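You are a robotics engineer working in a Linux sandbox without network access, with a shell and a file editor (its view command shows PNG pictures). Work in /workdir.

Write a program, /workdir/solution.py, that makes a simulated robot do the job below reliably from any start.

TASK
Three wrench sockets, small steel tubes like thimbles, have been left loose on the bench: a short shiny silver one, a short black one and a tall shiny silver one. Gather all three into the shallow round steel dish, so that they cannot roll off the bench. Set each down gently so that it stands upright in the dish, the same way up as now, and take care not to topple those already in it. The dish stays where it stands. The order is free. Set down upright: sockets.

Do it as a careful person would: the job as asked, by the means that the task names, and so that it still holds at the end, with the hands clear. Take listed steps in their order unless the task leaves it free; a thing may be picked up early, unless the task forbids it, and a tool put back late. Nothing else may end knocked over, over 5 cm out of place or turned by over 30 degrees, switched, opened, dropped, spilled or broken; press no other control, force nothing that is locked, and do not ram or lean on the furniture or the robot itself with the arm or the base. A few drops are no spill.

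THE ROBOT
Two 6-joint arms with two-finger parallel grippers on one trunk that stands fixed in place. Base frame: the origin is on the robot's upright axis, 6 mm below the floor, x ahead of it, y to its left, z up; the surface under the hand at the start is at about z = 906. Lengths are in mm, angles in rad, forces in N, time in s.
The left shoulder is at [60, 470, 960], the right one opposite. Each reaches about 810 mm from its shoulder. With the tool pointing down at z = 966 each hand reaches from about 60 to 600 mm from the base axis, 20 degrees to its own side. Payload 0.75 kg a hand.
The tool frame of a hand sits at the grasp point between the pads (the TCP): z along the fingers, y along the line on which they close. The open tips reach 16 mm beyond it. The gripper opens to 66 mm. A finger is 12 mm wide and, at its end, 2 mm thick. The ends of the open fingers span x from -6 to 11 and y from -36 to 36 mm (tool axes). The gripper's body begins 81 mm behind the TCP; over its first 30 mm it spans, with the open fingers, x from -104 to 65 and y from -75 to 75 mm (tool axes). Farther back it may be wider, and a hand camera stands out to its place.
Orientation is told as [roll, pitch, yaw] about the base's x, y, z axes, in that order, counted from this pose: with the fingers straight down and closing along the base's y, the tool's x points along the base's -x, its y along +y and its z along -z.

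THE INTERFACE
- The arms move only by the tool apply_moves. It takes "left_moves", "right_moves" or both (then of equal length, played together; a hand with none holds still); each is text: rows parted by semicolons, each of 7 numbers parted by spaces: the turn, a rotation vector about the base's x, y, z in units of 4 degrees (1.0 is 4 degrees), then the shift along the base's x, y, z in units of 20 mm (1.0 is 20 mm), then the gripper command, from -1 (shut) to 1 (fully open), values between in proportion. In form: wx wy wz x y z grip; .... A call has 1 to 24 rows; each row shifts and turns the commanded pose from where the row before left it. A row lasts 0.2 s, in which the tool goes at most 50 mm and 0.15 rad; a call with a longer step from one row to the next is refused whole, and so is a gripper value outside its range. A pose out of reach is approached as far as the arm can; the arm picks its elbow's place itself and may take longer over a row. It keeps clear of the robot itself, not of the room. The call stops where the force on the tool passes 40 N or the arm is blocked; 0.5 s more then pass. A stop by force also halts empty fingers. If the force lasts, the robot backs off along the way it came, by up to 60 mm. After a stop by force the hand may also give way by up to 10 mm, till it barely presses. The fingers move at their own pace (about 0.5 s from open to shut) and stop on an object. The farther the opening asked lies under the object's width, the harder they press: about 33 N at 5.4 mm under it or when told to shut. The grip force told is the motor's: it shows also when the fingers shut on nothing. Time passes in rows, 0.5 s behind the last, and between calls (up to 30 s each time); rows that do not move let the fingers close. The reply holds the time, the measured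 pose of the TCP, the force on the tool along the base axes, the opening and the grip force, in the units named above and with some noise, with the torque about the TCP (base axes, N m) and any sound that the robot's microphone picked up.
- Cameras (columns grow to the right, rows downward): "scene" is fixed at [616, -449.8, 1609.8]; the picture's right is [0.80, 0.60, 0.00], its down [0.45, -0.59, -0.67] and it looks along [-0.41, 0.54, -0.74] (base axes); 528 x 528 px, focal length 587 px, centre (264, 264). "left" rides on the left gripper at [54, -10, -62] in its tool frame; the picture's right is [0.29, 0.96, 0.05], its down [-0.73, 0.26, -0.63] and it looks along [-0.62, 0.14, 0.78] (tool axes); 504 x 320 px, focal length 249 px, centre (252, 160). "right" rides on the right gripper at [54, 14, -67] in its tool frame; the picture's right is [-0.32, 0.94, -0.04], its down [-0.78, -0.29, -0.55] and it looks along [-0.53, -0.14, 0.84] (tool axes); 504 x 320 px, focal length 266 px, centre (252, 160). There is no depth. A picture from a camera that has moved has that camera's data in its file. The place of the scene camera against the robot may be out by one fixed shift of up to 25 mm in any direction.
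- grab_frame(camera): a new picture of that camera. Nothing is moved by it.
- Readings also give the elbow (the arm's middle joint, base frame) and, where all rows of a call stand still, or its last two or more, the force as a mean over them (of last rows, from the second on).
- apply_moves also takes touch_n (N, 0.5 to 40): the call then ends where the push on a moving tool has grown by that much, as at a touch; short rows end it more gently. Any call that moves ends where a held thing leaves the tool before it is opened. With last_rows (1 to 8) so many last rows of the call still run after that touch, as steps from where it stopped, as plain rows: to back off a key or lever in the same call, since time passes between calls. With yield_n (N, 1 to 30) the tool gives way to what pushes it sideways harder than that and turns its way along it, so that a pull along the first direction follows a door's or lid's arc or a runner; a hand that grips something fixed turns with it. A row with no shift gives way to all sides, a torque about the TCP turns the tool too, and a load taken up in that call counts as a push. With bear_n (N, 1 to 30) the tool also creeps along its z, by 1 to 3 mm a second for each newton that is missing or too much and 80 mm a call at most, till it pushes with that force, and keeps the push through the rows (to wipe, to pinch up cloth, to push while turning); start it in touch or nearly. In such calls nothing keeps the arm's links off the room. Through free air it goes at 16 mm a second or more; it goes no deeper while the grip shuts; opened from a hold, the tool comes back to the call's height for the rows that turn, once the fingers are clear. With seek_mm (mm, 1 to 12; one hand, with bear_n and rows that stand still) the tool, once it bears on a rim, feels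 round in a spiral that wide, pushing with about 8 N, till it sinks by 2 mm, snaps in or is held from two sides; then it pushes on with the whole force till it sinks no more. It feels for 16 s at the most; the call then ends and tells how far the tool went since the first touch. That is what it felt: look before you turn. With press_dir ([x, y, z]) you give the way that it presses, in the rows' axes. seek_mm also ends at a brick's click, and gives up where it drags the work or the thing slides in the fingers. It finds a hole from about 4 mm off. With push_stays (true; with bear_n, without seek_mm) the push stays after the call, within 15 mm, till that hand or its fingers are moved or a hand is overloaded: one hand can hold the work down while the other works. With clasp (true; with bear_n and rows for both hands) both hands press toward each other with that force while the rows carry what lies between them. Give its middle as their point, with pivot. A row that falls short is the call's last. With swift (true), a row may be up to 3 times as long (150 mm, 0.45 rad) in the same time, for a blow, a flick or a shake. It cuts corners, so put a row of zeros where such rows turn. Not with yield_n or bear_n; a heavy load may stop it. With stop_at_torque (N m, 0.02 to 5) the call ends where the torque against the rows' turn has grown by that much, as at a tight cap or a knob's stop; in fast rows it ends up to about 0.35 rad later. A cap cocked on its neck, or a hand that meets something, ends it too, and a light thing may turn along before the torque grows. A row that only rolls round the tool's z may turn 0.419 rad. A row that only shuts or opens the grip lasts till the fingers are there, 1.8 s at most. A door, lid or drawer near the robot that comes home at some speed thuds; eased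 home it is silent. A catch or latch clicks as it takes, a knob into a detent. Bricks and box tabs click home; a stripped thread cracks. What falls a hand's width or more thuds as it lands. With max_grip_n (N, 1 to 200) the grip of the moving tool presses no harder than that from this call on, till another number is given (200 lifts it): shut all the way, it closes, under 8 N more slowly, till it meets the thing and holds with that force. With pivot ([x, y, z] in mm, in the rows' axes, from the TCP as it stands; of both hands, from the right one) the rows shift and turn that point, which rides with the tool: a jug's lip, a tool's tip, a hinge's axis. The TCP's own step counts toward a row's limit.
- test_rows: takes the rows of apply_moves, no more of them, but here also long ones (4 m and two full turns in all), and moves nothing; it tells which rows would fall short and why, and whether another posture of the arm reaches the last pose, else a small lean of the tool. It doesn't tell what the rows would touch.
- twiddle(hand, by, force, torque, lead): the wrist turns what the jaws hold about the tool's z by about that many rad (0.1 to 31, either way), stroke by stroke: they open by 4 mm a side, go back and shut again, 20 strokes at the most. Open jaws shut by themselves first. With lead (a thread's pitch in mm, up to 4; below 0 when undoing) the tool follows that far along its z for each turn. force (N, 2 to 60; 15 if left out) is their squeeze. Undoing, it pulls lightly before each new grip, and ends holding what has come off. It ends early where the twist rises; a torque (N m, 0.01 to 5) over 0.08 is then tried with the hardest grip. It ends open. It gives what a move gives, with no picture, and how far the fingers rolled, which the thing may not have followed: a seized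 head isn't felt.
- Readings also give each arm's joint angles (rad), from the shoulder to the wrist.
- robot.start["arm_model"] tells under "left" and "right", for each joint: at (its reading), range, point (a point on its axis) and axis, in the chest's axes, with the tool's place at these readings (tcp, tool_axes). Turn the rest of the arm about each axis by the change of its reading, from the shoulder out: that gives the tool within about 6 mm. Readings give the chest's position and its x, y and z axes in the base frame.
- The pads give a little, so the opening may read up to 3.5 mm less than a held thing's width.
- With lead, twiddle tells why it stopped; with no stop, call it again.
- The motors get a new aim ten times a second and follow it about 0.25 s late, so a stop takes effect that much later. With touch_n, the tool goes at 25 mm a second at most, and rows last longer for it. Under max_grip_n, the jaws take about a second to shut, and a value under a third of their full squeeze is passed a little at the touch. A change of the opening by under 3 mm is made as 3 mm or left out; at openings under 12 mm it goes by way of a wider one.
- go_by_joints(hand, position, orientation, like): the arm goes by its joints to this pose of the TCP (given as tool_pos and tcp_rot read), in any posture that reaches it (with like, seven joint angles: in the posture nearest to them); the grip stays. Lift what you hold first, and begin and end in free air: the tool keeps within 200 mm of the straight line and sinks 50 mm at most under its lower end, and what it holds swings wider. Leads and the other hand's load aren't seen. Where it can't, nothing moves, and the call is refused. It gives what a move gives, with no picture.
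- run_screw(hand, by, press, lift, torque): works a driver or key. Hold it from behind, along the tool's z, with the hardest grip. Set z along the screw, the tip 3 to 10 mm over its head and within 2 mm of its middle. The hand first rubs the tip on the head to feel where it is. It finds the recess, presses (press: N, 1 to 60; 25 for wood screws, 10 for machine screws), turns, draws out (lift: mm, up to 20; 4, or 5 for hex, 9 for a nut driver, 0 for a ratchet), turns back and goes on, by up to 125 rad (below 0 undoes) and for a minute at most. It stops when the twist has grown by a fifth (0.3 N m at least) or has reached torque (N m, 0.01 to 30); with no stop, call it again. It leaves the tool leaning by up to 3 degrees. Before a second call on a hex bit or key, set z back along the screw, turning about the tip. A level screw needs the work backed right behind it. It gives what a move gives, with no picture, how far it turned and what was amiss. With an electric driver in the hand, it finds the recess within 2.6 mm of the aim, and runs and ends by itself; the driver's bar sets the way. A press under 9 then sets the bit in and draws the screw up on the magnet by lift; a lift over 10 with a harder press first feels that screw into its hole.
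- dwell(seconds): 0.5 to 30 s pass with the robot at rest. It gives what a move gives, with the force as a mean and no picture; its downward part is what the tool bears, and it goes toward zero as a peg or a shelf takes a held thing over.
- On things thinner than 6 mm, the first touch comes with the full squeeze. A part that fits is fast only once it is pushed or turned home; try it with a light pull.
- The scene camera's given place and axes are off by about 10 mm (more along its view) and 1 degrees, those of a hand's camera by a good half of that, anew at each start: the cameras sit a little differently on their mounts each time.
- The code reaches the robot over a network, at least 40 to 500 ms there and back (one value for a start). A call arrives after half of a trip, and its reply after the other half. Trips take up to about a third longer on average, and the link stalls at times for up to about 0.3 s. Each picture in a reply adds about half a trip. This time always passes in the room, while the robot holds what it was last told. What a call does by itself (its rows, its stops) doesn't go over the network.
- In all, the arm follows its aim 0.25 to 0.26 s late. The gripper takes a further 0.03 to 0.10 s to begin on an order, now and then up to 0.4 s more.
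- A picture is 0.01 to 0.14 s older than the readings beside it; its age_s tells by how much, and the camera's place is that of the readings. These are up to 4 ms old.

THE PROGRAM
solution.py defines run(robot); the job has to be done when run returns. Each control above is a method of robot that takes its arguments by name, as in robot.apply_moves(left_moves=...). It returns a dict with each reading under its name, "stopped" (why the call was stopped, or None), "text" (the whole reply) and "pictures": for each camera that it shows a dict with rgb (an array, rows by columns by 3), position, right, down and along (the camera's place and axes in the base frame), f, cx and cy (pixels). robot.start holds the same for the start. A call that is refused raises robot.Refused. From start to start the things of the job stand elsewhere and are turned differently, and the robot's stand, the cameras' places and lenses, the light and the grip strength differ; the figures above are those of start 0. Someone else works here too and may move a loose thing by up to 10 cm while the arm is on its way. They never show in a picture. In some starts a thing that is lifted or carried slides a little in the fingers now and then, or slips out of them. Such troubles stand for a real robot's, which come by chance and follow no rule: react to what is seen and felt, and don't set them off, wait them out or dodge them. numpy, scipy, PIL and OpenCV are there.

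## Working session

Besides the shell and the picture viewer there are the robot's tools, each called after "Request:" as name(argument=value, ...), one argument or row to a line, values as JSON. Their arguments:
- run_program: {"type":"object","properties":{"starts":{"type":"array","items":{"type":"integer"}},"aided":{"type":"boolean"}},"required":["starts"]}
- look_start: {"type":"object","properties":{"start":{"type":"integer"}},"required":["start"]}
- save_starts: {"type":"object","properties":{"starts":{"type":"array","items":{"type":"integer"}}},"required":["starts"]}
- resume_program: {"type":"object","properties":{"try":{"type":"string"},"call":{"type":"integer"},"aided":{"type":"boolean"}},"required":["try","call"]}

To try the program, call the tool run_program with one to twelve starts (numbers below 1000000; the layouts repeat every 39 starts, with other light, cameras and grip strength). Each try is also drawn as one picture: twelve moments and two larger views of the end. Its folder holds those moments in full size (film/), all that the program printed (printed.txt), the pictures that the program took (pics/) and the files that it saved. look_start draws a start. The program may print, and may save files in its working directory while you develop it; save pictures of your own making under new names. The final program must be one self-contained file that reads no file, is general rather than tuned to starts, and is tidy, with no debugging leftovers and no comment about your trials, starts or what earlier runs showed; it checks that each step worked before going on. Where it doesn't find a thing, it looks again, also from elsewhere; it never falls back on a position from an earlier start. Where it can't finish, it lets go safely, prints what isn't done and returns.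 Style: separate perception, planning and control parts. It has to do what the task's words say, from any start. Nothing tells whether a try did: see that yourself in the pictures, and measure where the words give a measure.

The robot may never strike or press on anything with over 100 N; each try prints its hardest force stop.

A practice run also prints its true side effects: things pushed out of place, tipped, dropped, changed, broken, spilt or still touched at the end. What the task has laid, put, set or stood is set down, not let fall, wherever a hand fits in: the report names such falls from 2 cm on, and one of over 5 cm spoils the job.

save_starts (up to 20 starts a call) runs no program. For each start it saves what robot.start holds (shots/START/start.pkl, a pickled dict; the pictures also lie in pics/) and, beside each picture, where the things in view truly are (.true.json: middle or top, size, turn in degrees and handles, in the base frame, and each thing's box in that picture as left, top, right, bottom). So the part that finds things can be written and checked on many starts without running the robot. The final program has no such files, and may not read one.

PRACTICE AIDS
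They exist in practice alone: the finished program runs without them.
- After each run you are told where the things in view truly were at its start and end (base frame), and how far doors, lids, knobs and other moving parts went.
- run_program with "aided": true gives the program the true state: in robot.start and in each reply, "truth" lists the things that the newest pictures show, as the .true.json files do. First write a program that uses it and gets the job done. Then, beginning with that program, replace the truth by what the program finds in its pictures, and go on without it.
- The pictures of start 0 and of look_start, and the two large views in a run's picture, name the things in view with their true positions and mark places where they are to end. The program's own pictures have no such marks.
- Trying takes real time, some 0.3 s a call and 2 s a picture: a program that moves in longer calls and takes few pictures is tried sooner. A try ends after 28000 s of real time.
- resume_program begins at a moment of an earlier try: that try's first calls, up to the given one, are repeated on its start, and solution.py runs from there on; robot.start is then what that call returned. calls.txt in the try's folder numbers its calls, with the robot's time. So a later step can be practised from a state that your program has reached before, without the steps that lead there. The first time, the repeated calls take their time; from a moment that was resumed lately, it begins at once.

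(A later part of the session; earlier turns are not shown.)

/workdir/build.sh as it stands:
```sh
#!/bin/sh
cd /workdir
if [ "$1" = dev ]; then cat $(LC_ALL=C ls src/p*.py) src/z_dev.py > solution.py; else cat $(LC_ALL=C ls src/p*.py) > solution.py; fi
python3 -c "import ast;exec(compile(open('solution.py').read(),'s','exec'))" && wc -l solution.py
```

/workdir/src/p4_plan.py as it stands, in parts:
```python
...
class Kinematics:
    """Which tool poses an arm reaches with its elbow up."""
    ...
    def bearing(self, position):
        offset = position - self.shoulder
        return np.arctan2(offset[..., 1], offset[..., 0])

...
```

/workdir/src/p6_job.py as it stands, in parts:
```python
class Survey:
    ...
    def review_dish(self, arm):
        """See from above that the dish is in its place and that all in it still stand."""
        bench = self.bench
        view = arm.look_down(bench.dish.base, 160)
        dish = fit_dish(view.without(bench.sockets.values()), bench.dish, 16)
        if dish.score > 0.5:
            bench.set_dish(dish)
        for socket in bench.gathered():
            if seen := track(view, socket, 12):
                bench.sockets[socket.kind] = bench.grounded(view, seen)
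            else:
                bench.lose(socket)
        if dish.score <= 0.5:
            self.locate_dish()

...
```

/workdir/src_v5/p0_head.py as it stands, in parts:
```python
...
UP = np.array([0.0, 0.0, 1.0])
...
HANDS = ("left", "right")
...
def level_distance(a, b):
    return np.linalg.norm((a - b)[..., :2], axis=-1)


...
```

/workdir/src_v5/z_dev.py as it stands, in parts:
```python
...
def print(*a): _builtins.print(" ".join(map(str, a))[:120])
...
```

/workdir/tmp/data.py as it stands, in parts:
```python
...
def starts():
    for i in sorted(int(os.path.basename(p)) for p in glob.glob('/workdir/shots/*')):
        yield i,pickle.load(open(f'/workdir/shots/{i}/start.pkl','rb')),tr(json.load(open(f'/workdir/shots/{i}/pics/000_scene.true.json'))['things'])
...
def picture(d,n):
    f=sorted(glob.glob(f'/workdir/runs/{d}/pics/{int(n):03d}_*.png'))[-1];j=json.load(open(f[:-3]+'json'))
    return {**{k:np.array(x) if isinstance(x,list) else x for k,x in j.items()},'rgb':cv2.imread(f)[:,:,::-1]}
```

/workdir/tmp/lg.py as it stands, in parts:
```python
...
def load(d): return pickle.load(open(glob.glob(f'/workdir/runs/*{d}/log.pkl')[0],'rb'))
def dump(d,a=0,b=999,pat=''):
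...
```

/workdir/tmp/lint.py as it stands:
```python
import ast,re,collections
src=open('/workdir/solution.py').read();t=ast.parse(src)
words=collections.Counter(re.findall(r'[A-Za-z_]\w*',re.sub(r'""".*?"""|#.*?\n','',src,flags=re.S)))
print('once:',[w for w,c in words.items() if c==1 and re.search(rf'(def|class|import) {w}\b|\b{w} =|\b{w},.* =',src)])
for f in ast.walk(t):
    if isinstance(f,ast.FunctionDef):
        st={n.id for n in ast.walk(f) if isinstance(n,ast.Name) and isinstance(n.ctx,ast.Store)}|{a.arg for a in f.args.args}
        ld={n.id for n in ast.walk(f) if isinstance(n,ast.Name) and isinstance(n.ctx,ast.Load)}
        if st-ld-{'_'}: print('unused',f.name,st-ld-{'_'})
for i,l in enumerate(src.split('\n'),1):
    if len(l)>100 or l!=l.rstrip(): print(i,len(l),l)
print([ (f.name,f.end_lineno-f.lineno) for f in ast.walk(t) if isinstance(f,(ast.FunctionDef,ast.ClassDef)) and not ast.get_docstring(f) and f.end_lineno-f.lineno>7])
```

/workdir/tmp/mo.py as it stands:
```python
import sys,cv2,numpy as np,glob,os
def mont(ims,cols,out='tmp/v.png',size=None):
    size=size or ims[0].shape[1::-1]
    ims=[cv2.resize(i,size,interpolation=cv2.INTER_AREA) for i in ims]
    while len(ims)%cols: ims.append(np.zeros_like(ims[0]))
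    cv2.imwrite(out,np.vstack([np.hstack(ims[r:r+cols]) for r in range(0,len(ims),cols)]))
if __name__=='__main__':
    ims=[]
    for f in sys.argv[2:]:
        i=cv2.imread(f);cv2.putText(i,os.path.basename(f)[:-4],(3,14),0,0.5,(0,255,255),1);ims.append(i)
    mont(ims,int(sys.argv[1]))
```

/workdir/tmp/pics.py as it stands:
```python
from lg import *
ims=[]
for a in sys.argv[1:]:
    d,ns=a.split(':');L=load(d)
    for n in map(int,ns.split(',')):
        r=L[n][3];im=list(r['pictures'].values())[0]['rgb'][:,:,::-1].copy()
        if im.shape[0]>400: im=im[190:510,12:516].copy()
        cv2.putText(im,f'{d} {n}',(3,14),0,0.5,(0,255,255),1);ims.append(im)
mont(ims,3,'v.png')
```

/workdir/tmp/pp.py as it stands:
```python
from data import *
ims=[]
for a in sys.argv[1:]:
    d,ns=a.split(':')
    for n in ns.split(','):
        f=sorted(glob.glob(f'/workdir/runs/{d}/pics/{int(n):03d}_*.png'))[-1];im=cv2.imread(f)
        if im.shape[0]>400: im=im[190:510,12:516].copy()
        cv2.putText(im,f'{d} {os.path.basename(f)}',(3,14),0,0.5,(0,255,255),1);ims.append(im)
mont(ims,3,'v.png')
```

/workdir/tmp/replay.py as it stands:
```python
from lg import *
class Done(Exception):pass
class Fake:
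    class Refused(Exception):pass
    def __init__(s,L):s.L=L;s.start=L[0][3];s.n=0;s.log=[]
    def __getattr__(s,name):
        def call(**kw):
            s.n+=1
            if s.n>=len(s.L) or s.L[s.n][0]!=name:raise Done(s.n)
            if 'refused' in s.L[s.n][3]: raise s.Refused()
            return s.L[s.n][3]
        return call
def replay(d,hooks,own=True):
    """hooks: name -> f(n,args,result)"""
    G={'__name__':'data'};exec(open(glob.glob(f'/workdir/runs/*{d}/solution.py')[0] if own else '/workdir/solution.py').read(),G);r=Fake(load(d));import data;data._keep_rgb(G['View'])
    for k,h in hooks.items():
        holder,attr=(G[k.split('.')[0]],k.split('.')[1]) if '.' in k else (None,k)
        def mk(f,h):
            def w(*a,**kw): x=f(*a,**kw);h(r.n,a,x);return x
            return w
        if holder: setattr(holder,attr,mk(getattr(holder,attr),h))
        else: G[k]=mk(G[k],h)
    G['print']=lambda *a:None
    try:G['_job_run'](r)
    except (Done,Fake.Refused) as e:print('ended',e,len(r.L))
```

```bash
cd /workdir/tmp && python3 lg.py 029_start205 80 96 | sed 's/>shift>move>call//; s/>move>call//; s/pick>approach>//' | cut -c1-170; python3 pics.py 029_start205:68,70,72; cat > r205.py <<'E'
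from replay import *
def h(n,a,x): print(n,a[0].load.top,a[0].load.axis,a[0].load.score,a[0].bench_height)
replay('029_start205',{'Arm.hold':h})
E
python3 r205.py
```

```text
80 set_down>touch_down l t565 n1 d [-0.   0.  -2.5] p [435.9  42.9  44.5] F [ 5 -8 15] w 32.3  
81 set_down>touch_down l t566 n1 d [-0.   0.  -2.5] p [436.2  42.4  44. ] F [  8 -10  18] w 32.3  
82 free_hands>touch_down l t567 n1 d [-0.   0.  -2.5] p [436.6  42.1  43.8] F [ 5 -9 19] w 32.3  
83 free_hands>touch_down l t568 n1 d [-0.   0.  -2.5] p [437.3  41.5  43.6] F [  7 -10  20] w 32.3  
84 free_hands>touch_down l t570 n1 d [-0.   0.  -2.5] p [437.3  41.5  43.4] F [  6 -10  22] w 32.3  
85 free_hands>ease l t571 n1 d [ 0.1 -0.1  9.2] p [437.2  41.4  43.5] F [  7 -10  15] w 32.6  
86 free_hands>ease l t572 n1 d [-0.   0.   9.2] p [437.1  41.5  43.6] F [ 1 -3  6] w 32.6  
87 free_hands>set_opening>call l t575 n2 d [0. 0. 0.] p [437.   41.5  43.7] F [-1  0  0] w 47.3  
88 free_hands>rise l t577 n3 d [-1.7  2.2 82.8] p [433.5  47.1  96.2] F [-2  1 -9] w 47.3  
89 free_hands>rise l t578 n1 d [ 3.  -5.  19.4] p [435.9  42.5 114.4] F [-1  0 -8] w 47.3  
90 review_dish>look_down>hover l t580 n6 d [96.6 74.4 18.9] p [532.8 116.1 158.1] F [-21  19 -11] w 66.0  
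91 review_dish>look_down>look left 
92 update>inspect>look_down>hover l t583 n5 d [-90.  -71.3  20.5] p [447.1  41.7 162.5] F [ 17 -21   9] w 66.0  
93 update>inspect>look_down>look left 
94 hover l t586 n2 d [ -1.9  -6.  -61.7] p [440.2  41.2 120. ] F [-13  17  -7] w 59.2  
95 look>look left 
96 pick>approach l t589 n3 d [-0.6 -0.7 -9.5] p [442.4  37.4  92.1] F [ 17 -23   6] w 59.2  
24 [11.35 -0.55 -7.2 ] [ 0.69 -0.06 -0.72] 1.1011132 898.4430251746772
25 [10.34 -0.38 -7.52] [ 0.69 -0.06 -0.72] 0.83814025 898.4430251746772
28 [10.31 -0.34 -7.52] [ 0.69 -0.06 -0.72] 0.80620974 898.4430251746772
69 [ 7.09  0.53 -9.72] [ 0.37 -0.03 -0.93] 0.8718637 900.1471370593389
70 [ 7.39 -0.63 -9.96] [ 0.37 -0.03 -0.93] 0.7436904 900.1471370593389
72 [ 7.68 -3.61  3.03] [ 0.37 -0.03 -0.93] 0.61492604 900.1471370593389
106 [ 7.02 -0.25 -9.89] [ 0.38 -0.   -0.93] 0.8577784 900.006871547219
107 [  7.4   -0.21 -10.09] [ 0.38 -0.   -0.93] 0.8319338 900.006871547219
110 [  7.32  -0.19 -10.06] [ 0.38 -0.   -0.93] 0.7635509 900.006871547219
113 [  7.31  -0.72 -11.32] [ 0.38 -0.   -0.93] 0.68799484 900.006871547219
116 [  7.28  -0.73 -11.35] [ 0.38 -0.   -0.93] 0.7589464 900.006871547219
```

View /workdir/tmp/v.png

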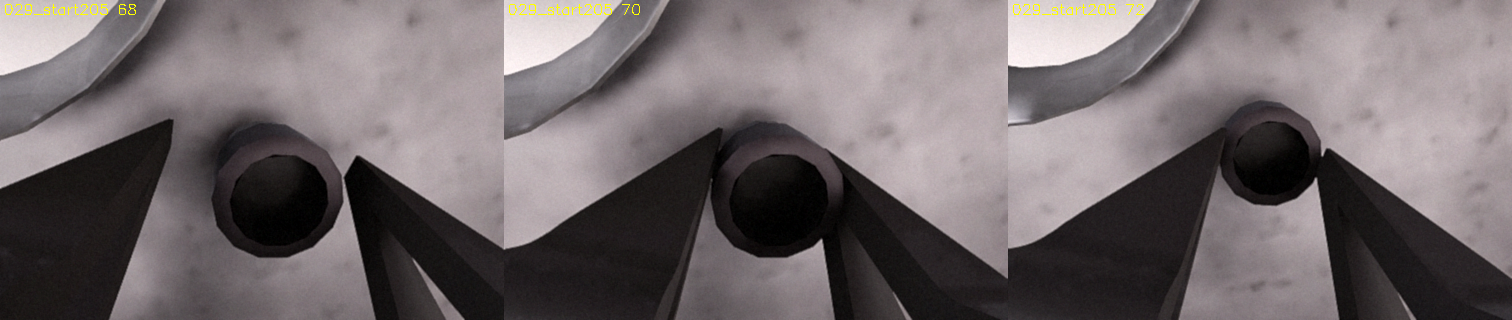

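```bash
cd /workdir && ./build.sh && rm -rf src_v6 && cp -r src src_v6 && cd tmp && python3 lint.py | cut -c1-200
```

```text
1890 solution.py
once: ['numpy', '__getitem__']
[('__init__', 10), ('__init__', 13), ('__init__', 10), ('__init__', 11)]
```

Request:
run_program(
  starts=[195,196,197,198,199,200,201,202,209,210],
  aided=false,
)

```text
start 195: the program ran to its end; ended at 367 s after 323 calls; force stops 0; side effects: none; picture: runs/030_start195/film.png
truly, at the start (base frame, mm): 21 mm socket middle [414.0, 198.0, 923.0], turned 100.0 degrees; parts dish middle [501.0, -56.0, 923.0], turned 171.0 degrees; 22 mm impact socket middle [416.0, -191.0, 924.0], turned -158.0 degrees; 24 mm deep socket middle [311.0, 95.0, 938.0], turned 83.0 degrees; tool battery middle [661.0, -272.0, 938.0], turned -93.0 degrees; tool battery middle [689.0, -96.0, 938.0], turned -99.0 degrees
truly, at the end (base frame, mm): 21 mm socket middle [536.0, -44.0, 928.0], turned 64.0 degrees; parts dish middle [501.0, -56.0, 923.0], turned 171.0 degrees; 22 mm impact socket middle [503.0, -81.0, 928.0], turned -113.0 degrees; 24 mm deep socket middle [470.0, -48.0, 943.0], turned 59.0 degrees
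truly, parts that move: vent button slides from 0 (shut) to 4 (open) mm: -0 at the start, -0 to -0 on the way, -0 at the end; bulb test button slides from 0 (shut) to 4 (open) mm: -0 at the start, -0 to -0 on the way, -0 at the end
Looking again: the short silver socket is not where it was.
Looking again: the dish is not where it was.
Looking again: the black socket has left the fingers.

start 196: the program ran to its end; ended at 177 s after 152 calls; force stops 0; side effects: none; picture: runs/030_start196/film.png
truly, at the start (base frame, mm): 21 mm socket middle [411.0, 108.0, 919.0], turned -162.0 degrees; parts dish middle [536.0, 71.0, 917.0], turned -7.0 degrees; 22 mm impact socket middle [408.0, -21.0, 919.0], turned 176.0 degrees; 24 mm deep socket middle [365.0, 35.0, 933.0], turned -98.0 degrees
truly, at the end (base frame, mm): 21 mm socket middle [545.0, 39.0, 923.0], turned -157.0 degrees; parts dish middle [536.0, 71.0, 917.0], turned -7.0 degrees; 22 mm impact socket middle [507.0, 80.0, 923.0], turned -172.0 degrees; 24 mm deep socket middle [561.0, 91.0, 937.0], turned -88.0 degrees; rubber mallet middle [495.0, -606.0, 930.0], turned -60.0 degrees
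truly, parts that move: bulb test button slides from 0 (shut) to 4 (open) mm: -0 at the start, -0 to -0 on the way, -0 at the end
Looking again: the tall silver socket is not where it was.
Looking again: the tall silver socket is not where it was.

start 197: the program ran to its end; ended at 183 s after 144 calls; force stops 0; side effects: none; picture: runs/030_start197/film.png
truly, at the start (base frame, mm): 21 mm socket middle [428.0, 317.0, 914.0], turned 125.0 degrees; parts dish middle [442.0, 177.0, 913.0], turned -96.0 degrees; 22 mm impact socket middle [418.0, -81.0, 914.0], turned -153.0 degrees; 24 mm deep socket middle [316.0, 99.0, 929.0], turned 12.0 degrees; rubber mallet middle [578.0, -539.0, 924.0], turned -126.0 degrees; radiator cap middle [682.0, 141.0, 904.0], turned -132.0 degrees
truly, at the end (base frame, mm): 21 mm socket middle [473.0, 191.0, 918.0], turned 154.0 degrees; parts dish middle [442.0, 177.0, 913.0], turned -96.0 degrees; 22 mm impact socket middle [431.0, 143.0, 918.0], turned 175.0 degrees; 24 mm deep socket middle [418.0, 194.0, 933.0], turned 30.0 degrees; rubber mallet middle [578.0, -539.0, 924.0], turned -126.0 degrees
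truly, parts that move: vent button slides from 0 (shut) to 4 (open) mm: -0 at the start, -0 to -0 on the way, -0 at the end

start 198: the program ran to its end; ended at 177 s after 140 calls; force stops 0; side effects: none; picture: runs/030_start198/film.png
truly, at the start (base frame, mm): 21 mm socket middle [490.0, 291.0, 918.0], turned -63.0 degrees; parts dish middle [578.0, 109.0, 917.0], turned -164.0 degrees; 22 mm impact socket middle [420.0, -33.0, 918.0], turned 106.0 degrees; 24 mm deep socket middle [384.0, 158.0, 933.0], turned -148.0 degrees; tail lamp bulb middle [705.0, 380.0, 926.0], turned -117.0 degrees
truly, at the end (base frame, mm): 21 mm socket middle [555.0, 130.0, 922.0], turned -66.0 degrees; parts dish middle [578.0, 109.0, 917.0], turned -164.0 degrees; 22 mm impact socket middle [612.0, 106.0, 922.0], turned 117.0 degrees; 24 mm deep socket middle [562.0, 79.0, 937.0], turned -131.0 degrees
truly, parts that move: vent button slides from 0 (shut) to 4 (open) mm: -0 at the start, -0 to -0 on the way, -0 at the end; cap tester pump turns from 0 (shut) to 32 (open) degrees: -0 at the start, -0 to -0 on the way, -0 at the end

start 199: the program ran to its end; ended at 175 s after 142 calls; force stops 0; side effects: none; picture: runs/030_start199/film.png
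truly, at the start (base frame, mm): 21 mm socket middle [402.0, 188.0, 919.0], turned 15.0 degrees; parts dish middle [525.0, 92.0, 917.0], turned 96.0 degrees; 22 mm impact socket middle [390.0, -117.0, 919.0], turned -179.0 degrees; 24 mm deep socket middle [308.0, 84.0, 934.0], turned -85.0 degrees; radiator cap middle [666.0, 13.0, 909.0], turned -76.0 degrees
truly, at the end (base frame, mm): 21 mm socket middle [497.0, 100.0, 923.0], turned 13.0 degrees; parts dish middle [526.0, 92.0, 917.0], turned 96.0 degrees; 22 mm impact socket middle [535.0, 61.0, 923.0], turned -179.0 degrees; 24 mm deep socket middle [547.0, 114.0, 938.0], turned -64.0 degrees; rubber mallet middle [520.0, -673.0, 930.0], turned -91.0 degrees

start 200: the program ran to its end; ended at 220 s after 185 calls; force stops 0; side effects: none; picture: runs/030_start200/film.png
truly, at the start (base frame, mm): 21 mm socket middle [417.0, 280.0, 910.0], turned 5.0 degrees; parts dish middle [488.0, 61.0, 909.0], turned 12.0 degrees; 22 mm impact socket middle [527.0, -83.0, 910.0], turned 135.0 degrees; 24 mm deep socket middle [303.0, 103.0, 925.0], turned 108.0 degrees; tail lamp bulb middle [733.0, 331.0, 917.0], turned -84.0 degrees
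truly, at the end (base frame, mm): 21 mm socket middle [472.0, 85.0, 914.0], turned 0.0 degrees; parts dish middle [488.0, 61.0, 909.0], turned 12.0 degrees; 22 mm impact socket middle [522.0, 54.0, 914.0], turned 159.0 degrees; 24 mm deep socket middle [474.0, 32.0, 929.0], turned 117.0 degrees

start 201: the program ran to its end; ended at 511 s after 365 calls; force stops 0; side effects: none; picture: runs/030_start201/film.png
truly, at the start (base frame, mm): 21 mm socket middle [477.0, 210.0, 914.0], turned 2.0 degrees; parts dish middle [520.0, 46.0, 913.0], turned -79.0 degrees; 22 mm impact socket middle [470.0, -101.0, 914.0], turned -80.0 degrees; 24 mm deep socket middle [368.0, 185.0, 929.0], turned -111.0 degrees
truly, at the end (base frame, mm): 21 mm socket middle [535.0, 12.0, 918.0], turned 3.0 degrees; parts dish middle [522.0, 43.0, 913.0], turned -78.0 degrees; 22 mm impact socket middle [495.0, 58.0, 918.0], turned -68.0 degrees; 24 mm deep socket middle [550.0, 67.0, 933.0], turned 21.0 degrees
Looking again: the tall silver socket is not where it was.
Looking again: the tall silver socket has left the fingers.
Looking again: the tall silver socket has left the fingers.

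start 202: the program ran to its end; ended at 468 s after 365 calls; force stops 0; side effects: none; picture: runs/030_start202/film.png
truly, at the start (base frame, mm): 21 mm socket middle [380.0, 226.0, 922.0], turned -30.0 degrees; parts dish middle [519.0, 160.0, 920.0], turned -154.0 degrees; 22 mm impact socket middle [512.0, -84.0, 922.0], turned 77.0 degrees; 24 mm deep socket middle [303.0, 77.0, 937.0], turned 9.0 degrees
truly, at the end (base frame, mm): 21 mm socket middle [501.0, 159.0, 926.0], turned -21.0 degrees; parts dish middle [519.0, 160.0, 920.0], turned -154.0 degrees; 22 mm impact socket middle [537.0, 131.0, 926.0], turned 110.0 degrees; 24 mm deep socket middle [535.0, 182.0, 941.0], turned -166.0 degrees
truly, parts that move: bulb test button slides from 0 (shut) to 4 (open) mm: -0 at the start, -0 to -0 on the way, -0 at the end; vent button slides from 0 (shut) to 4 (open) mm: -0 at the start, -0 to -0 on the way, -0 at the end; spark button slides from 0 (shut) to 4 (open) mm: -0 at the start, -0 to -0 on the way, -0 at the end
Looking again: the short silver socket is not where it was.
Looking again: the black socket has left the fingers.
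Looking again: the tall silver socket has left the fingers.

start 209: the program ran to its end; ended at 233 s after 182 calls; force stops 0; side effects: none; picture: runs/030_start209/film.png
truly, at the start (base frame, mm): 21 mm socket middle [402.0, 169.0, 917.0], turned -24.0 degrees; parts dish middle [526.0, 152.0, 916.0], turned -75.0 degrees; 22 mm impact socket middle [452.0, -106.0, 917.0], turned 158.0 degrees; 24 mm deep socket middle [313.0, 52.0, 931.0], turned -86.0 degrees; radiator cap middle [658.0, 100.0, 906.0], turned -76.0 degrees; rubber mallet middle [597.0, -604.0, 927.0], turned -83.0 degrees
truly, at the end (base frame, mm): 21 mm socket middle [544.0, 125.0, 921.0], turned -29.0 degrees; parts dish middle [526.0, 152.0, 916.0], turned -75.0 degrees; 22 mm impact socket middle [495.0, 154.0, 921.0], turned -159.0 degrees; 24 mm deep socket middle [544.0, 181.0, 936.0], turned -57.0 degrees
truly, parts that move: bulb test button slides from 0 (shut) to 4 (open) mm: -0 at the start, -0 to -0 on the way, -0 at the end; spark button slides from 0 (shut) to 4 (open) mm: -0 at the start, -0 to -0 on the way, -0 at the end; blast button slides from 0 (shut) to 4 (open) mm: -0 at the start, -0 to -0 on the way, -0 at the end

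start 210: the program ran to its end; ended at 237 s after 223 calls; force stops 0; side effects: none; picture: runs/030_start210/film.png
truly, at the start (base frame, mm): 21 mm socket middle [512.0, 155.0, 920.0], turned 145.0 degrees; parts dish middle [545.0, -110.0, 918.0], turned -12.0 degrees; 22 mm impact socket middle [517.0, -241.0, 920.0], turned 76.0 degrees; 24 mm deep socket middle [455.0, 89.0, 935.0], turned 6.0 degrees; shop sponge middle [531.0, 845.0, 920.0]
truly, at the end (base frame, mm): 21 mm socket middle [517.0, -107.0, 924.0], turned 117.0 degrees; parts dish middle [546.0, -110.0, 918.0], turned -12.0 degrees; 22 mm impact socket middle [564.0, -83.0, 924.0], turned 87.0 degrees; 24 mm deep socket middle [565.0, -135.0, 939.0], turned -32.0 degrees; tool battery middle [642.0, -341.0, 935.0], turned -102.0 degrees
truly, parts that move: bulb test button slides from 0 (shut) to 4 (open) mm: -0 at the start, -0 to -0 on the way, -0 at the end
Looking again: the tall silver socket is not where it was.
```

```bash
cd /workdir/tmp && ls ../runs/030_start195/pics/*.png | xargs -n1 basename | tr '\n' ' ' | sed 's/.png//g; s/_left/l/g; s/_right/r/g; s/_scene/S/g'
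```

```text
000l 000r 000S 004S 006r 009r 012S 015l 017l 019l 024r 025S 029l 032S 034l 037l 039l 041l 044l 049l 051l 054l 055S 076l 077S 087r 089r 091r 095r 100r 102r 105r 106S 109r 110S 133r 136r 137S 139r 141r 143r 147r 151r 153r 156r 157S 160r 164r 185r 186S 194r 196r 198r 200r 204r 206r 208r 209S 216r 217S 219r 227r 229r 231r 234r 239r 241r 243r 246r 249r 269r 272S 278r 280r 282r 285r 289r 291r 293r 315r 316S 318r 320r 322r 324r 328r 330r 332r 335r 337r 354r 
```

```bash
cd /workdir/tmp && python3 pp.py 030_start195:9,105,109,136,160,164
```

```text
(no output)
```

View /workdir/tmp/v.png

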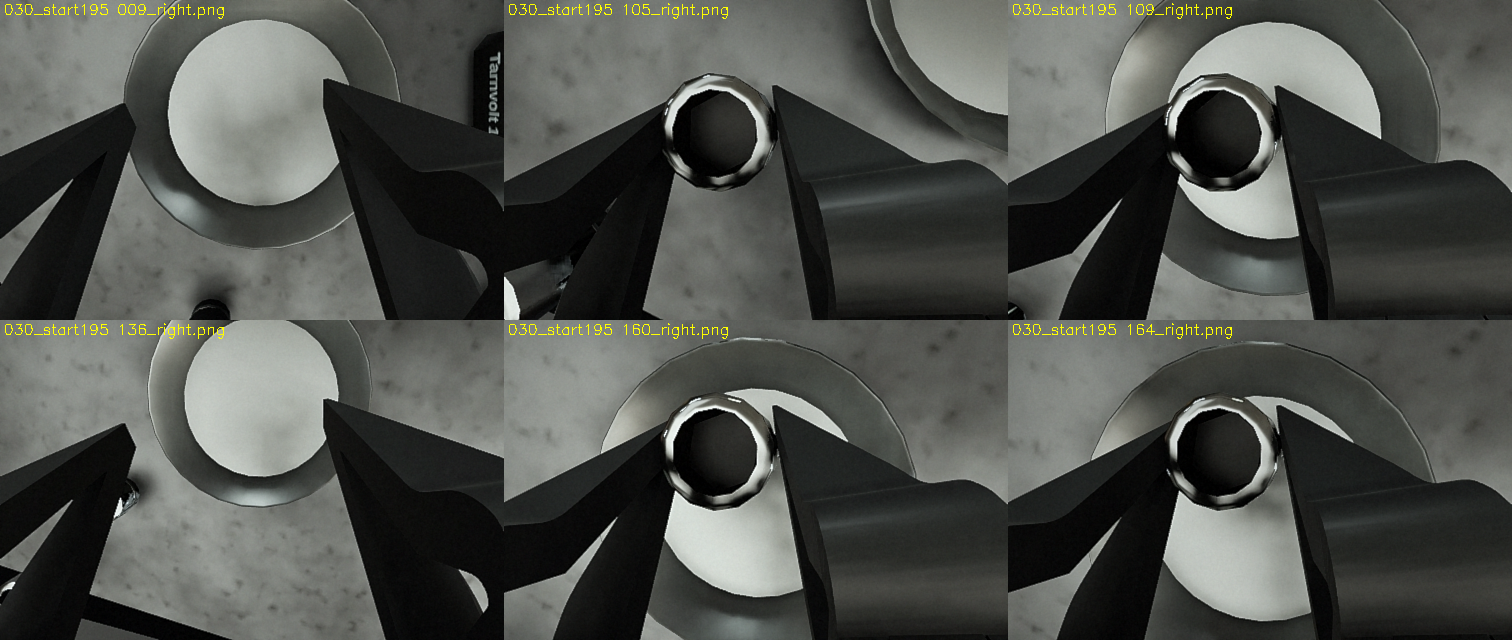

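Request:
run_program(
  starts=[20,21,22,23,24,25,26,27,28],
  aided=false,
)

```text
start 20: the program ran to its end; ended at 188 s after 149 calls; force stops 0; side effects: none; picture: runs/031_start20/film.png
truly, at the start (base frame, mm): 21 mm socket middle [356.0, 343.0, 926.0], turned 33.0 degrees; parts dish middle [510.0, 162.0, 923.0], turned -162.0 degrees; 22 mm impact socket middle [473.0, -30.0, 926.0], turned -94.0 degrees; 24 mm deep socket middle [338.0, 134.0, 940.0], turned -143.0 degrees; rubber mallet middle [612.0, -532.0, 936.0], turned -128.0 degrees; radiator cap middle [663.0, 117.0, 915.0], turned -90.0 degrees
truly, at the end (base frame, mm): 21 mm socket middle [482.0, 158.0, 929.0], turned 27.0 degrees; parts dish middle [510.0, 162.0, 923.0], turned -162.0 degrees; 22 mm impact socket middle [529.0, 137.0, 929.0], turned -92.0 degrees; 24 mm deep socket middle [533.0, 179.0, 944.0], turned -123.0 degrees; rubber mallet middle [612.0, -532.0, 936.0], turned -128.0 degrees
truly, parts that move: vent button slides from 0 (shut) to 4 (open) mm: -0 at the start, -0 to -0 on the way, -0 at the end; bulb test button slides from 0 (shut) to 4 (open) mm: -0 at the start, -0 to -0 on the way, -0 at the end; cap tester pump turns from 0 (shut) to 32 (open) degrees: -0 at the start, -0 to -0 on the way, -0 at the end
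Looking again: the black socket is not where it was.

start 21: the program ran to its end; ended at 582 s after 395 calls; force stops 0; side effects: none; picture: runs/031_start21/film.png
truly, at the start (base frame, mm): 21 mm socket middle [487.0, 226.0, 917.0], turned -82.0 degrees; parts dish middle [508.0, -49.0, 915.0], turned -104.0 degrees; 22 mm impact socket middle [486.0, -191.0, 917.0], turned -83.0 degrees; 24 mm deep socket middle [349.0, 29.0, 932.0], turned -14.0 degrees; shop sponge middle [537.0, 892.0, 917.0]
truly, at the end (base frame, mm): 21 mm socket middle [489.0, -30.0, 921.0], turned -84.0 degrees; parts dish middle [507.0, -49.0, 915.0], turned -104.0 degrees; 22 mm impact socket middle [541.0, -48.0, 921.0], turned -74.0 degrees; 24 mm deep socket middle [501.0, -79.0, 936.0], turned -32.0 degrees; rubber mallet middle [496.0, -659.0, 927.0], turned -127.0 degrees
truly, parts that move: vent button slides from 0 (shut) to 4 (open) mm: -0 at the start, -0 to -0 on the way, -0 at the end; cap tester pump turns from 0 (shut) to 32 (open) degrees: -0 at the start, -0 to -0 on the way, -0 at the end; bulb test button slides from 0 (shut) to 4 (open) mm: -0 at the start, -0 to -0 on the way, -0 at the end; dust cap slides from 0 (shut) to 10 (open) mm: 0 at the start, 0 to 0 on the way, 0 at the end
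Looking again: the dish is not where it seemed to be.
Looking again: the dish is not where it seemed to be.
Looking again: the dish is not where it seemed to be.
Looking again: the dish is not where it seemed to be.
Looking again: the dish is not where it seemed to be.
Looking again: the short silver socket is not where it was.
Looking again: the dish is not where it was.
Looking again: the short silver socket is not where it was.
Looking again: the short silver socket is not where it was.
Looking again: the short silver socket is not where it was.
Looking again: the dish is not where it was.
Looking again: the dish is not where it was.

start 22: the program ran to its end; ended at 242 s after 200 calls; force stops 0; side effects: none; picture: runs/031_start22/film.png
truly, at the start (base frame, mm): 21 mm socket middle [512.0, 238.0, 916.0], turned -35.0 degrees; parts dish middle [547.0, 79.0, 914.0], turned -158.0 degrees; 22 mm impact socket middle [614.0, -141.0, 916.0], turned -102.0 degrees; 24 mm deep socket middle [416.0, 58.0, 930.0], turned 160.0 degrees
truly, at the end (base frame, mm): 21 mm socket middle [557.0, 44.0, 919.0], turned -47.0 degrees; parts dish middle [547.0, 78.0, 914.0], turned -158.0 degrees; 22 mm impact socket middle [516.0, 82.0, 920.0], turned -77.0 degrees; 24 mm deep socket middle [569.0, 96.0, 934.0], turned 171.0 degrees; rubber mallet middle [591.0, -514.0, 927.0], turned -70.0 degrees
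truly, parts that move: vent button slides from 0 (shut) to 4 (open) mm: -0 at the start, -0 to -0 on the way, -0 at the end
Looking again: the tall silver socket is not where it was.

start 23: the program ran to its end; ended at 737 s after 483 calls; force stops 0; side effects: none; picture: runs/031_start23/film.png
truly, at the start (base frame, mm): 21 mm socket middle [467.0, 214.0, 925.0], turned 155.0 degrees; parts dish middle [504.0, -6.0, 923.0], turned -68.0 degrees; 22 mm impact socket middle [453.0, -210.0, 925.0], turned 43.0 degrees; 24 mm deep socket middle [311.0, 35.0, 940.0], turned 105.0 degrees; shop sponge middle [359.0, 868.0, 926.0]; 68 mm wheel bearing middle [604.0, 594.0, 918.0], turned -36.0 degrees; tool battery middle [656.0, -156.0, 940.0], turned -91.0 degrees
truly, at the end (base frame, mm): 21 mm socket middle [525.0, -25.0, 929.0], turned 129.0 degrees; parts dish middle [504.0, -6.0, 923.0], turned -68.0 degrees; 22 mm impact socket middle [479.0, -18.0, 929.0], turned -143.0 degrees; 24 mm deep socket middle [506.0, 22.0, 944.0], turned 132.0 degrees; 68 mm wheel bearing middle [604.0, 594.0, 918.0], turned -36.0 degrees
truly, parts that move: vent button slides from 0 (shut) to 4 (open) mm: -0 at the start, -0 to -0 on the way, -0 at the end; bulb test button slides from 0 (shut) to 4 (open) mm: -0 at the start, -0 to -0 on the way, -0 at the end
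Looking again: the black socket has left the fingers.
Looking again: the black socket is not where it was.
Looking again: the black socket has left the fingers.
Looking again: the black socket has left the fingers.

start 24: the program ran to its end; ended at 262 s after 149 calls; force stops 0; side effects: none; picture: runs/031_start24/film.png
truly, at the start (base frame, mm): 21 mm socket middle [382.0, 172.0, 921.0], turned -11.0 degrees; parts dish middle [450.0, 15.0, 919.0], turned 64.0 degrees; 22 mm impact socket middle [443.0, -227.0, 921.0], turned -12.0 degrees; 24 mm deep socket middle [288.0, -20.0, 936.0], turned -85.0 degrees; tool battery middle [624.0, -237.0, 936.0], turned -135.0 degrees; tool battery middle [627.0, -73.0, 936.0], turned -33.0 degrees
truly, at the end (base frame, mm): 21 mm socket middle [478.0, 0.0, 925.0], turned -26.0 degrees; parts dish middle [450.0, 15.0, 919.0], turned 64.0 degrees; 22 mm impact socket middle [426.0, 3.0, 925.0], turned 9.0 degrees; 24 mm deep socket middle [453.0, 45.0, 940.0], turned -67.0 degrees; tool battery middle [624.0, -237.0, 936.0], turned -135.0 degrees

start 25: the program ran to its end; ended at 290 s after 242 calls; force stops 0; side effects: none; picture: runs/031_start25/film.png
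truly, at the start (base frame, mm): 21 mm socket middle [546.0, 43.0, 920.0], turned -115.0 degrees; parts dish middle [583.0, -240.0, 918.0], turned -161.0 degrees; 22 mm impact socket middle [655.0, -325.0, 920.0], turned -8.0 degrees; 24 mm deep socket middle [476.0, -69.0, 935.0], turned -113.0 degrees; shop sponge middle [362.0, 759.0, 921.0]
truly, at the end (base frame, mm): 21 mm socket middle [553.0, -236.0, 924.0], turned -160.0 degrees; parts dish middle [583.0, -240.0, 918.0], turned -161.0 degrees; 22 mm impact socket middle [602.0, -214.0, 924.0], turned 22.0 degrees; 24 mm deep socket middle [599.0, -265.0, 939.0], turned -136.0 degrees
truly, parts that move: vent button slides from 0 (shut) to 4 (open) mm: -0 at the start, -0 to -0 on the way, -0 at the end; bulb test button slides from 0 (shut) to 4 (open) mm: -0 at the start, -0 to -0 on the way, -0 at the end; spark button slides from 0 (shut) to 4 (open) mm: -0 at the start, -0 to -0 on the way, -0 at the end; plug shield turns from 0 (shut) to 100 (open) degrees: 0 at the start, 0 to 0 on the way, 0 at the end
Looking again: the dish is not where it was.
Looking again: the black socket is not where it was.

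start 26: the program ran to its end; ended at 196 s after 146 calls; force stops 0; side effects: none; picture: runs/031_start26/film.png
truly, at the start (base frame, mm): 21 mm socket middle [424.0, 157.0, 917.0], turned -96.0 degrees; parts dish middle [597.0, 140.0, 915.0], turned -100.0 degrees; 22 mm impact socket middle [493.0, -44.0, 917.0], turned -119.0 degrees; 24 mm deep socket middle [367.0, 9.0, 932.0], turned 104.0 degrees; tool battery middle [676.0, -25.0, 932.0], turned -78.0 degrees
truly, at the end (base frame, mm): 21 mm socket middle [569.0, 149.0, 921.0], turned -92.0 degrees; parts dish middle [597.0, 140.0, 915.0], turned -100.0 degrees; 22 mm impact socket middle [615.0, 113.0, 921.0], turned -92.0 degrees; 24 mm deep socket middle [615.0, 168.0, 935.0], turned 144.0 degrees; rubber mallet middle [558.0, -550.0, 926.0], turned -68.0 degrees
truly, parts that move: bulb test button slides from 0 (shut) to 4 (open) mm: -0 at the start, -0 to -0 on the way, -0 at the end; spark button slides from 0 (shut) to 4 (open) mm: -0 at the start, -0 to -0 on the way, -0 at the end

start 27: the program ran to its end; ended at 218 s after 147 calls; force stops 0; side effects: none; picture: runs/031_start27/film.png
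truly, at the start (base frame, mm): 21 mm socket middle [395.0, 128.0, 913.0], turned -150.0 degrees; parts dish middle [467.0, 1.0, 911.0], turned 171.0 degrees; 22 mm impact socket middle [354.0, -223.0, 913.0], turned 8.0 degrees; 24 mm deep socket middle [331.0, -76.0, 928.0], turned -159.0 degrees; tool battery middle [620.0, -132.0, 928.0], turned -65.0 degrees
truly, at the end (base frame, mm): 21 mm socket middle [496.0, -15.0, 917.0], turned -160.0 degrees; parts dish middle [467.0, 1.0, 911.0], turned 171.0 degrees; 22 mm impact socket middle [441.0, -10.0, 917.0], turned 20.0 degrees; 24 mm deep socket middle [468.0, 31.0, 932.0], turned -142.0 degrees

start 28: the program ran to its end; ended at 153 s after 133 calls; force stops 0; side effects: none; picture: runs/031_start28/film.png
truly, at the start (base frame, mm): 21 mm socket middle [422.0, 218.0, 923.0], turned 13.0 degrees; parts dish middle [501.0, -21.0, 922.0], turned 5.0 degrees; 22 mm impact socket middle [354.0, -110.0, 924.0], turned -123.0 degrees; 24 mm deep socket middle [321.0, 115.0, 938.0], turned 17.0 degrees; tool battery middle [629.0, -157.0, 938.0], turned -131.0 degrees
truly, at the end (base frame, mm): 21 mm socket middle [484.0, 3.0, 927.0], turned 9.0 degrees; parts dish middle [501.0, -20.0, 922.0], turned 5.0 degrees; 22 mm impact socket middle [486.0, -46.0, 927.0], turned -139.0 degrees; 24 mm deep socket middle [533.0, -19.0, 942.0], turned -12.0 degrees; tool battery middle [648.0, -302.0, 938.0], turned -62.0 degrees; rubber mallet middle [527.0, -667.0, 935.0], turned -91.0 degrees
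```

```bash
cd /workdir/tmp && for s in 21 25; do ls ../runs/031_start$s/pics/*.png | xargs -n1 basename | tr '\n' ' ' | sed 's/.png//g; s/_left/l/g; s/_right/r/g; s/_scene/S/g'; echo; echo; done
```

```text
000l 000r 000S 004S 008l 011S 013r 016S 018l 021S 023l 026S 028l 031S 033r 036r 039S 040S 043r 045r 048r 052l 055l 057l 060l 062S 065r 067r 069r 073l 075l 078l 082r 084r 092r 094r 096r 098r 103r 105r 107r 108S 111r 115r 135r 136S 138r 140r 142r 145r 150r 152r 155r 156S 159r 164r 186r 187S 194l 199r 200S 207l 209l 211l 213l 216l 219l 222l 225l 246l 250r 251S 254l 256l 258l 263r 264S 271l 275r 276S 283l 287r 290l 293l 295l 297l 299l 301l 305l 307l 309l 312l 333l 336r 337S 340l 342l 344l 346l 349l 352l 354l 357l 380l 384r 385S 391l 393l 395l 397l 402l 404l 406l 409l 412l 435l 

000l 000r 000S 002S 005r 007r 010S 018r 020r 022r 024r 029r 031r 035r 036S 039r 040S 065r 067r 068S 070r 073r 076r 077S 079r 081r 091r 093r 095r 097r 100r 103r 106r 107S 110r 113r 133r 134S 136r 138r 140r 144r 148r 151r 155r 156S 159r 162r 181r 182S 188l 190l 192l 196l 200l 202l 205l 225l 226S 233r 235r 237r 239r 244r 246r 249r 252r 257r 272r 
```

View /workdir/runs/031_start21/film.png

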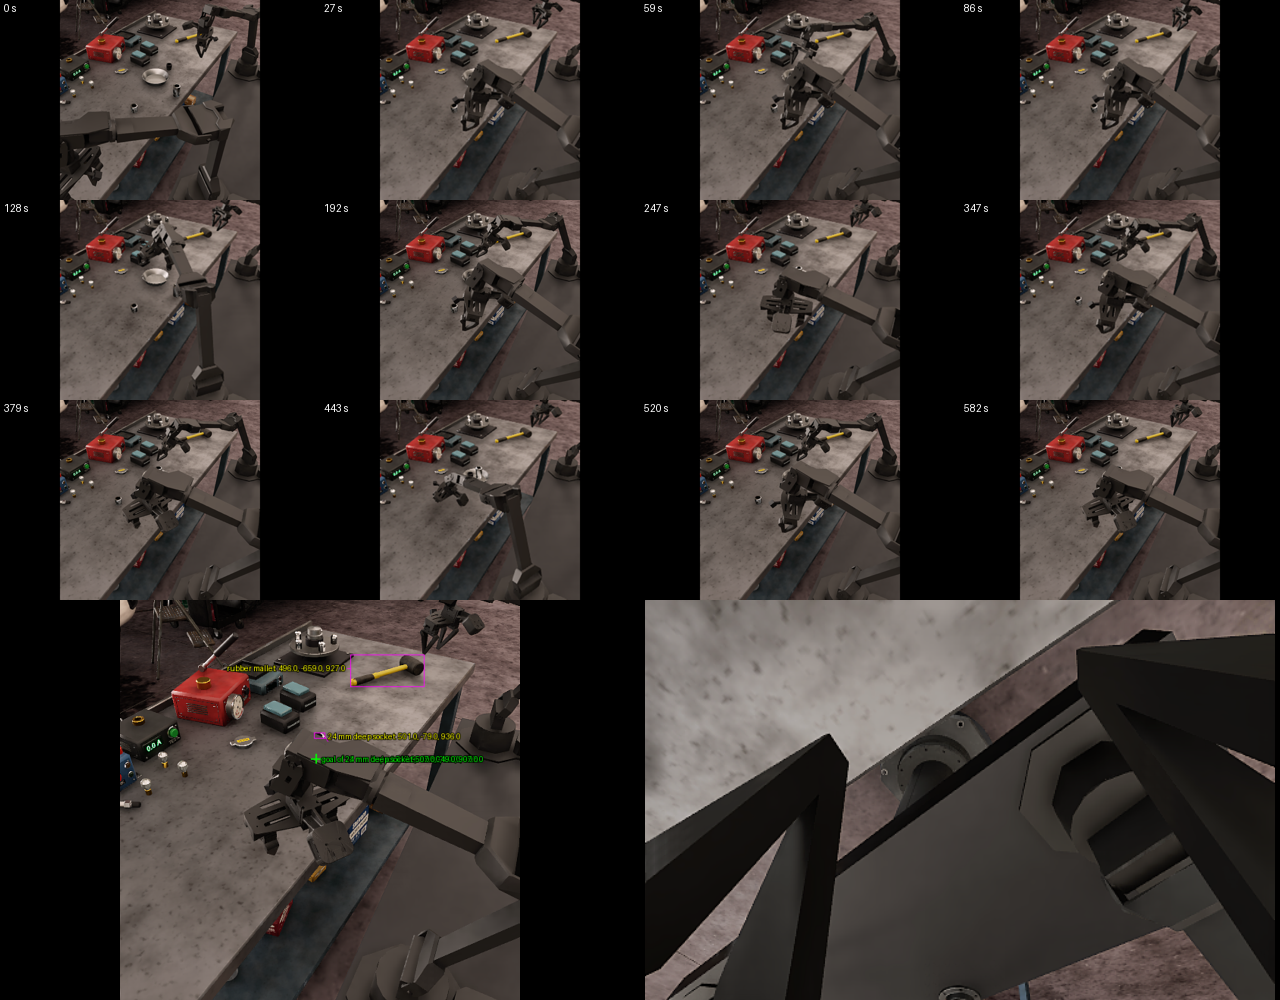

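```bash
cd /workdir/tmp && python3 - <<'E'
from data import *
for i,st,T in starts():
    if i<20 or i in (39,78,436,508): p=st['pictures']['scene'];print(i,np.round(p['position']),round(p['f']),end='; ')
print()
for i in range(20,29):
    p=picture(f'031_start{i}',0);print(i,np.round(p['position']),round(p['f']),end='; ')
print([k for k in st.keys()])
E
python3 - <<'E'
import sys;sys.path.insert(0,'.')
from data import *
ims=[picture('031_start21',n)['rgb'][:,:,::-1] for n in (0,4)]+[picture('031_start25',2)['rgb'][:,:,::-1]]
cv2.imwrite('v.png',np.hstack(ims))
E
```

```text
0 [ 616. -450. 1610.] 587; 1 [1108.   15. 1840.] 725; 2 [-368.  267. 1516.] 518; 3 [ 717. -461. 1761.] 725; 4 [ 843. -318. 1470.] 654; 5 [ 821.  477. 1463.] 627; 6 [ 687. -428. 1514.] 640; 7 [ 674.  330. 1681.] 631; 8 [ 747. -382. 1536.] 688; 9 [ 411.  781. 1837.] 725; 10 [ 630.  511. 1619.] 663; 11 [ 882.  116. 1592.] 584; 12 [ 800. -749. 1700.] 725; 13 [ 654.  402. 1617.] 614; 14 [ 949. -461. 1821.] 725; 15 [ 627.  563. 1426.] 675; 16 [ 936.  110. 1528.] 635; 17 [ 768.  183. 1658.] 530; 18 [ 658. -348. 1682.] 603; 19 [ 937. -203. 1436.] 616; 39 [ 854.  -94. 1613.] 562; 436 [ 606. -590. 1678.] 607; 508 [ 784. -420. 1422.] 713; 
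20 [-170.  258. 1684.] 512; 21 [  21.  896. 1645.] 579; 22 [ 745.  614. 1449.] 640; 23 [ 496.  844. 1708.] 567; 24 [ 833.   80. 1568.] 614; 25 [ 813.  583. 1720.] 459; 26 [ 862.  331. 1588.] 604; 27 [ 691. -419. 1533.] 661; 28 [ 812.  694. 1828.] 725; ['stopped', 'text', 'time_s', 'left_tool_pos', 'left_tcp_rot', 'left_ft_force', 'left_torque', 'left_gripper_width', 'left_grasp_force', 'left_joint angles', 'left_elbow', 'right_tool_pos', 'right_tcp_rot', 'right_ft_force', 'right_torque', 'right_gripper_width', 'right_grasp_force', 'right_joint angles', 'right_elbow', 'chest position', 'chest axes', 'pictures', 'arm_model']
```

View /workdir/tmp/v.png

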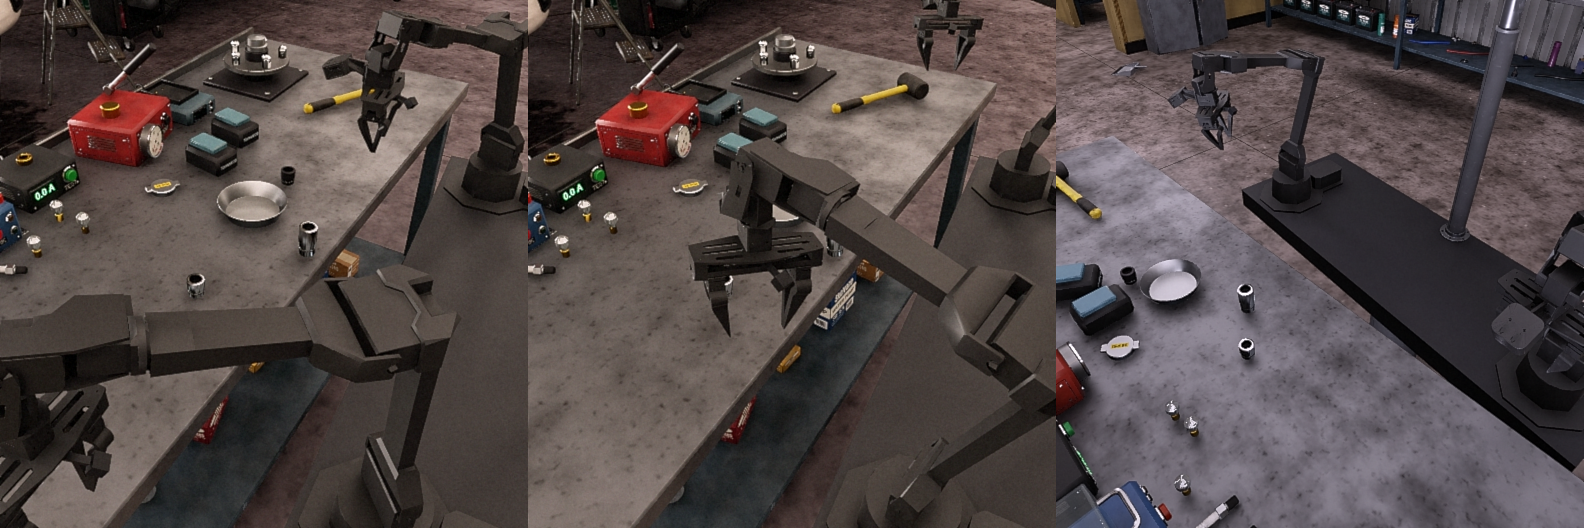

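```bash
cd /workdir/tmp && cat > pk.py <<'E'
from data import *
S=[]
for i,st,T in starts():
    S.append((i,np.array(st['pictures']['scene']['position'])-903*UP,{h:np.array(st[h+'_tool_pos'])-903*UP for h in HANDS},np.array([o['centre'] for o in T.values()])-903*UP))
K={h:Kinematics(st,h) for h in HANDS}
pickle.dump(S,open('S.pkl','wb'))
for h,sg in (('left',1),('right',-1)):
    b=np.array([(np.degrees(K[h].bearing(s[2][h]))*sg,level_distance(s[2][h],K[h].shoulder),s[2][h][2]) for s in S])
    print(h,sorted({tuple((np.round(x/[5,10,10])*[5,10,10]).astype(int).tolist()) for x in b}))
print([(s[0],s[1].round().astype(int).tolist(),[round(np.degrees(K[h].bearing(s[2][h]))) for h in HANDS]) for s in S if s[1][0]<350])
E
python3 pk.py
```

```text
left [(-60, 390, 210), (-60, 390, 220), (-60, 390, 240), (-60, 390, 250), (-60, 400, 210), (-60, 400, 220), (-60, 400, 230), (-60, 400, 250), (-60, 410, 200), (-60, 410, 210), (-60, 410, 220), (-60, 410, 240), (-60, 410, 250), (-60, 420, 220), (-60, 420, 240), (-60, 430, 200), (-60, 430, 210), (-60, 440, 210), (-60, 440, 220), (-60, 450, 210), (-60, 450, 220), (-60, 460, 210), (-60, 470, 210), (-50, 320, 250), (-50, 320, 270), (-50, 330, 230), (-50, 340, 210), (-50, 340, 230), (-50, 340, 240), (-50, 340, 260), (-50, 350, 210), (-50, 350, 250), (-50, 360, 200), (-50, 360, 210), (-50, 360, 250), (-50, 370, 210), (-50, 370, 220), (-50, 370, 240), (-50, 370, 250), (-50, 370, 260), (-50, 380, 200), (-50, 380, 210), (-50, 380, 220), (-50, 380, 250), (-50, 390, 200), (-50, 390, 210), (-50, 390, 220), (-50, 400, 210), (-40, 330, 210), (-40, 340, 210), (-40, 350, 200), (-40, 350, 210), (-35, 310, 270), (-35, 320, 240), (-30, 350, 210), (40, 270, 210), (45, 270, 210), (45, 370, 200), (50, 270, 210), (50, 370, 190), (55, 360, 210)]
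right [(-60, 390, 220), (-60, 400, 220), (-60, 400, 240), (-60, 410, 200), (-60, 410, 210), (-60, 410, 220), (-60, 420, 210), (-60, 420, 220), (-60, 430, 200), (-60, 430, 210), (-60, 430, 220), (-60, 430, 240), (-60, 440, 200), (-60, 440, 210), (-60, 440, 220), (-60, 450, 200), (-60, 450, 210), (-60, 450, 220), (-60, 460, 210), (-60, 460, 220), (-60, 470, 200), (-60, 470, 210), (-60, 470, 220), (-60, 480, 200), (-60, 480, 210), (-60, 480, 220), (-60, 490, 200), (-60, 490, 210), (-60, 490, 220), (-50, 340, 240), (-50, 360, 210), (-50, 370, 210), (-50, 370, 220), (-50, 370, 240), (-50, 380, 210), (-50, 380, 220), (-50, 390, 210), (-50, 390, 230), (-50, 400, 210), (0, 240, 250), (0, 240, 260)]
[(2, [-368, 267, 613], [-49, 0]), (392, [-299, 375, 618], [-38, 0]), (401, [-87, 674, 778], [48, 60]), (476, [-74, 732, 841], [50, 60]), (514, [-134, 424, 610], [-49, 61])]
```

```bash
cd /workdir/tmp && cat > cap_dish.py <<'E'
from replay import *
out=[]
for d in sys.argv[2:]:
    def h(n,a,x):
        if len(a)>2 and a[2] in (14,16):
            v=a[0];out.append(dict(d=d,n=n,slack=a[2],tone=v.tone.astype(np.float16),pos=v.position,axes=v.axes,f=v.focal,mid=v.middle,prior=(a[1].base,a[1].radius),fit=(x.base,x.radius,x.score)))
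    try: replay(d,{'fit_dish':h})
    except Exception as e: print(d,repr(e))
pickle.dump(out,open(sys.argv[1],'wb'))
E
(timeout 550 python3 cap_dish.py dishA.pkl 023_start91 023_start93 023_start436 023_start508 023_start156 023_start158 015_start78 015_start79 015_start80 015_start81 > /dev/null &
timeout 550 python3 cap_dish.py dishB.pkl 015_start82 015_start84 015_start85 015_start86 015_start87 015_start88 015_start89 016_start90 016_start92 016_start94 >/dev/null; wait); ls -la dish?.pkl
```

```text
-rw-r--r-- 1 agent agent 21318788 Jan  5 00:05 dishA.pkl
-rw-r--r-- 1 agent agent 22610663 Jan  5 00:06 dishB.pkl
```

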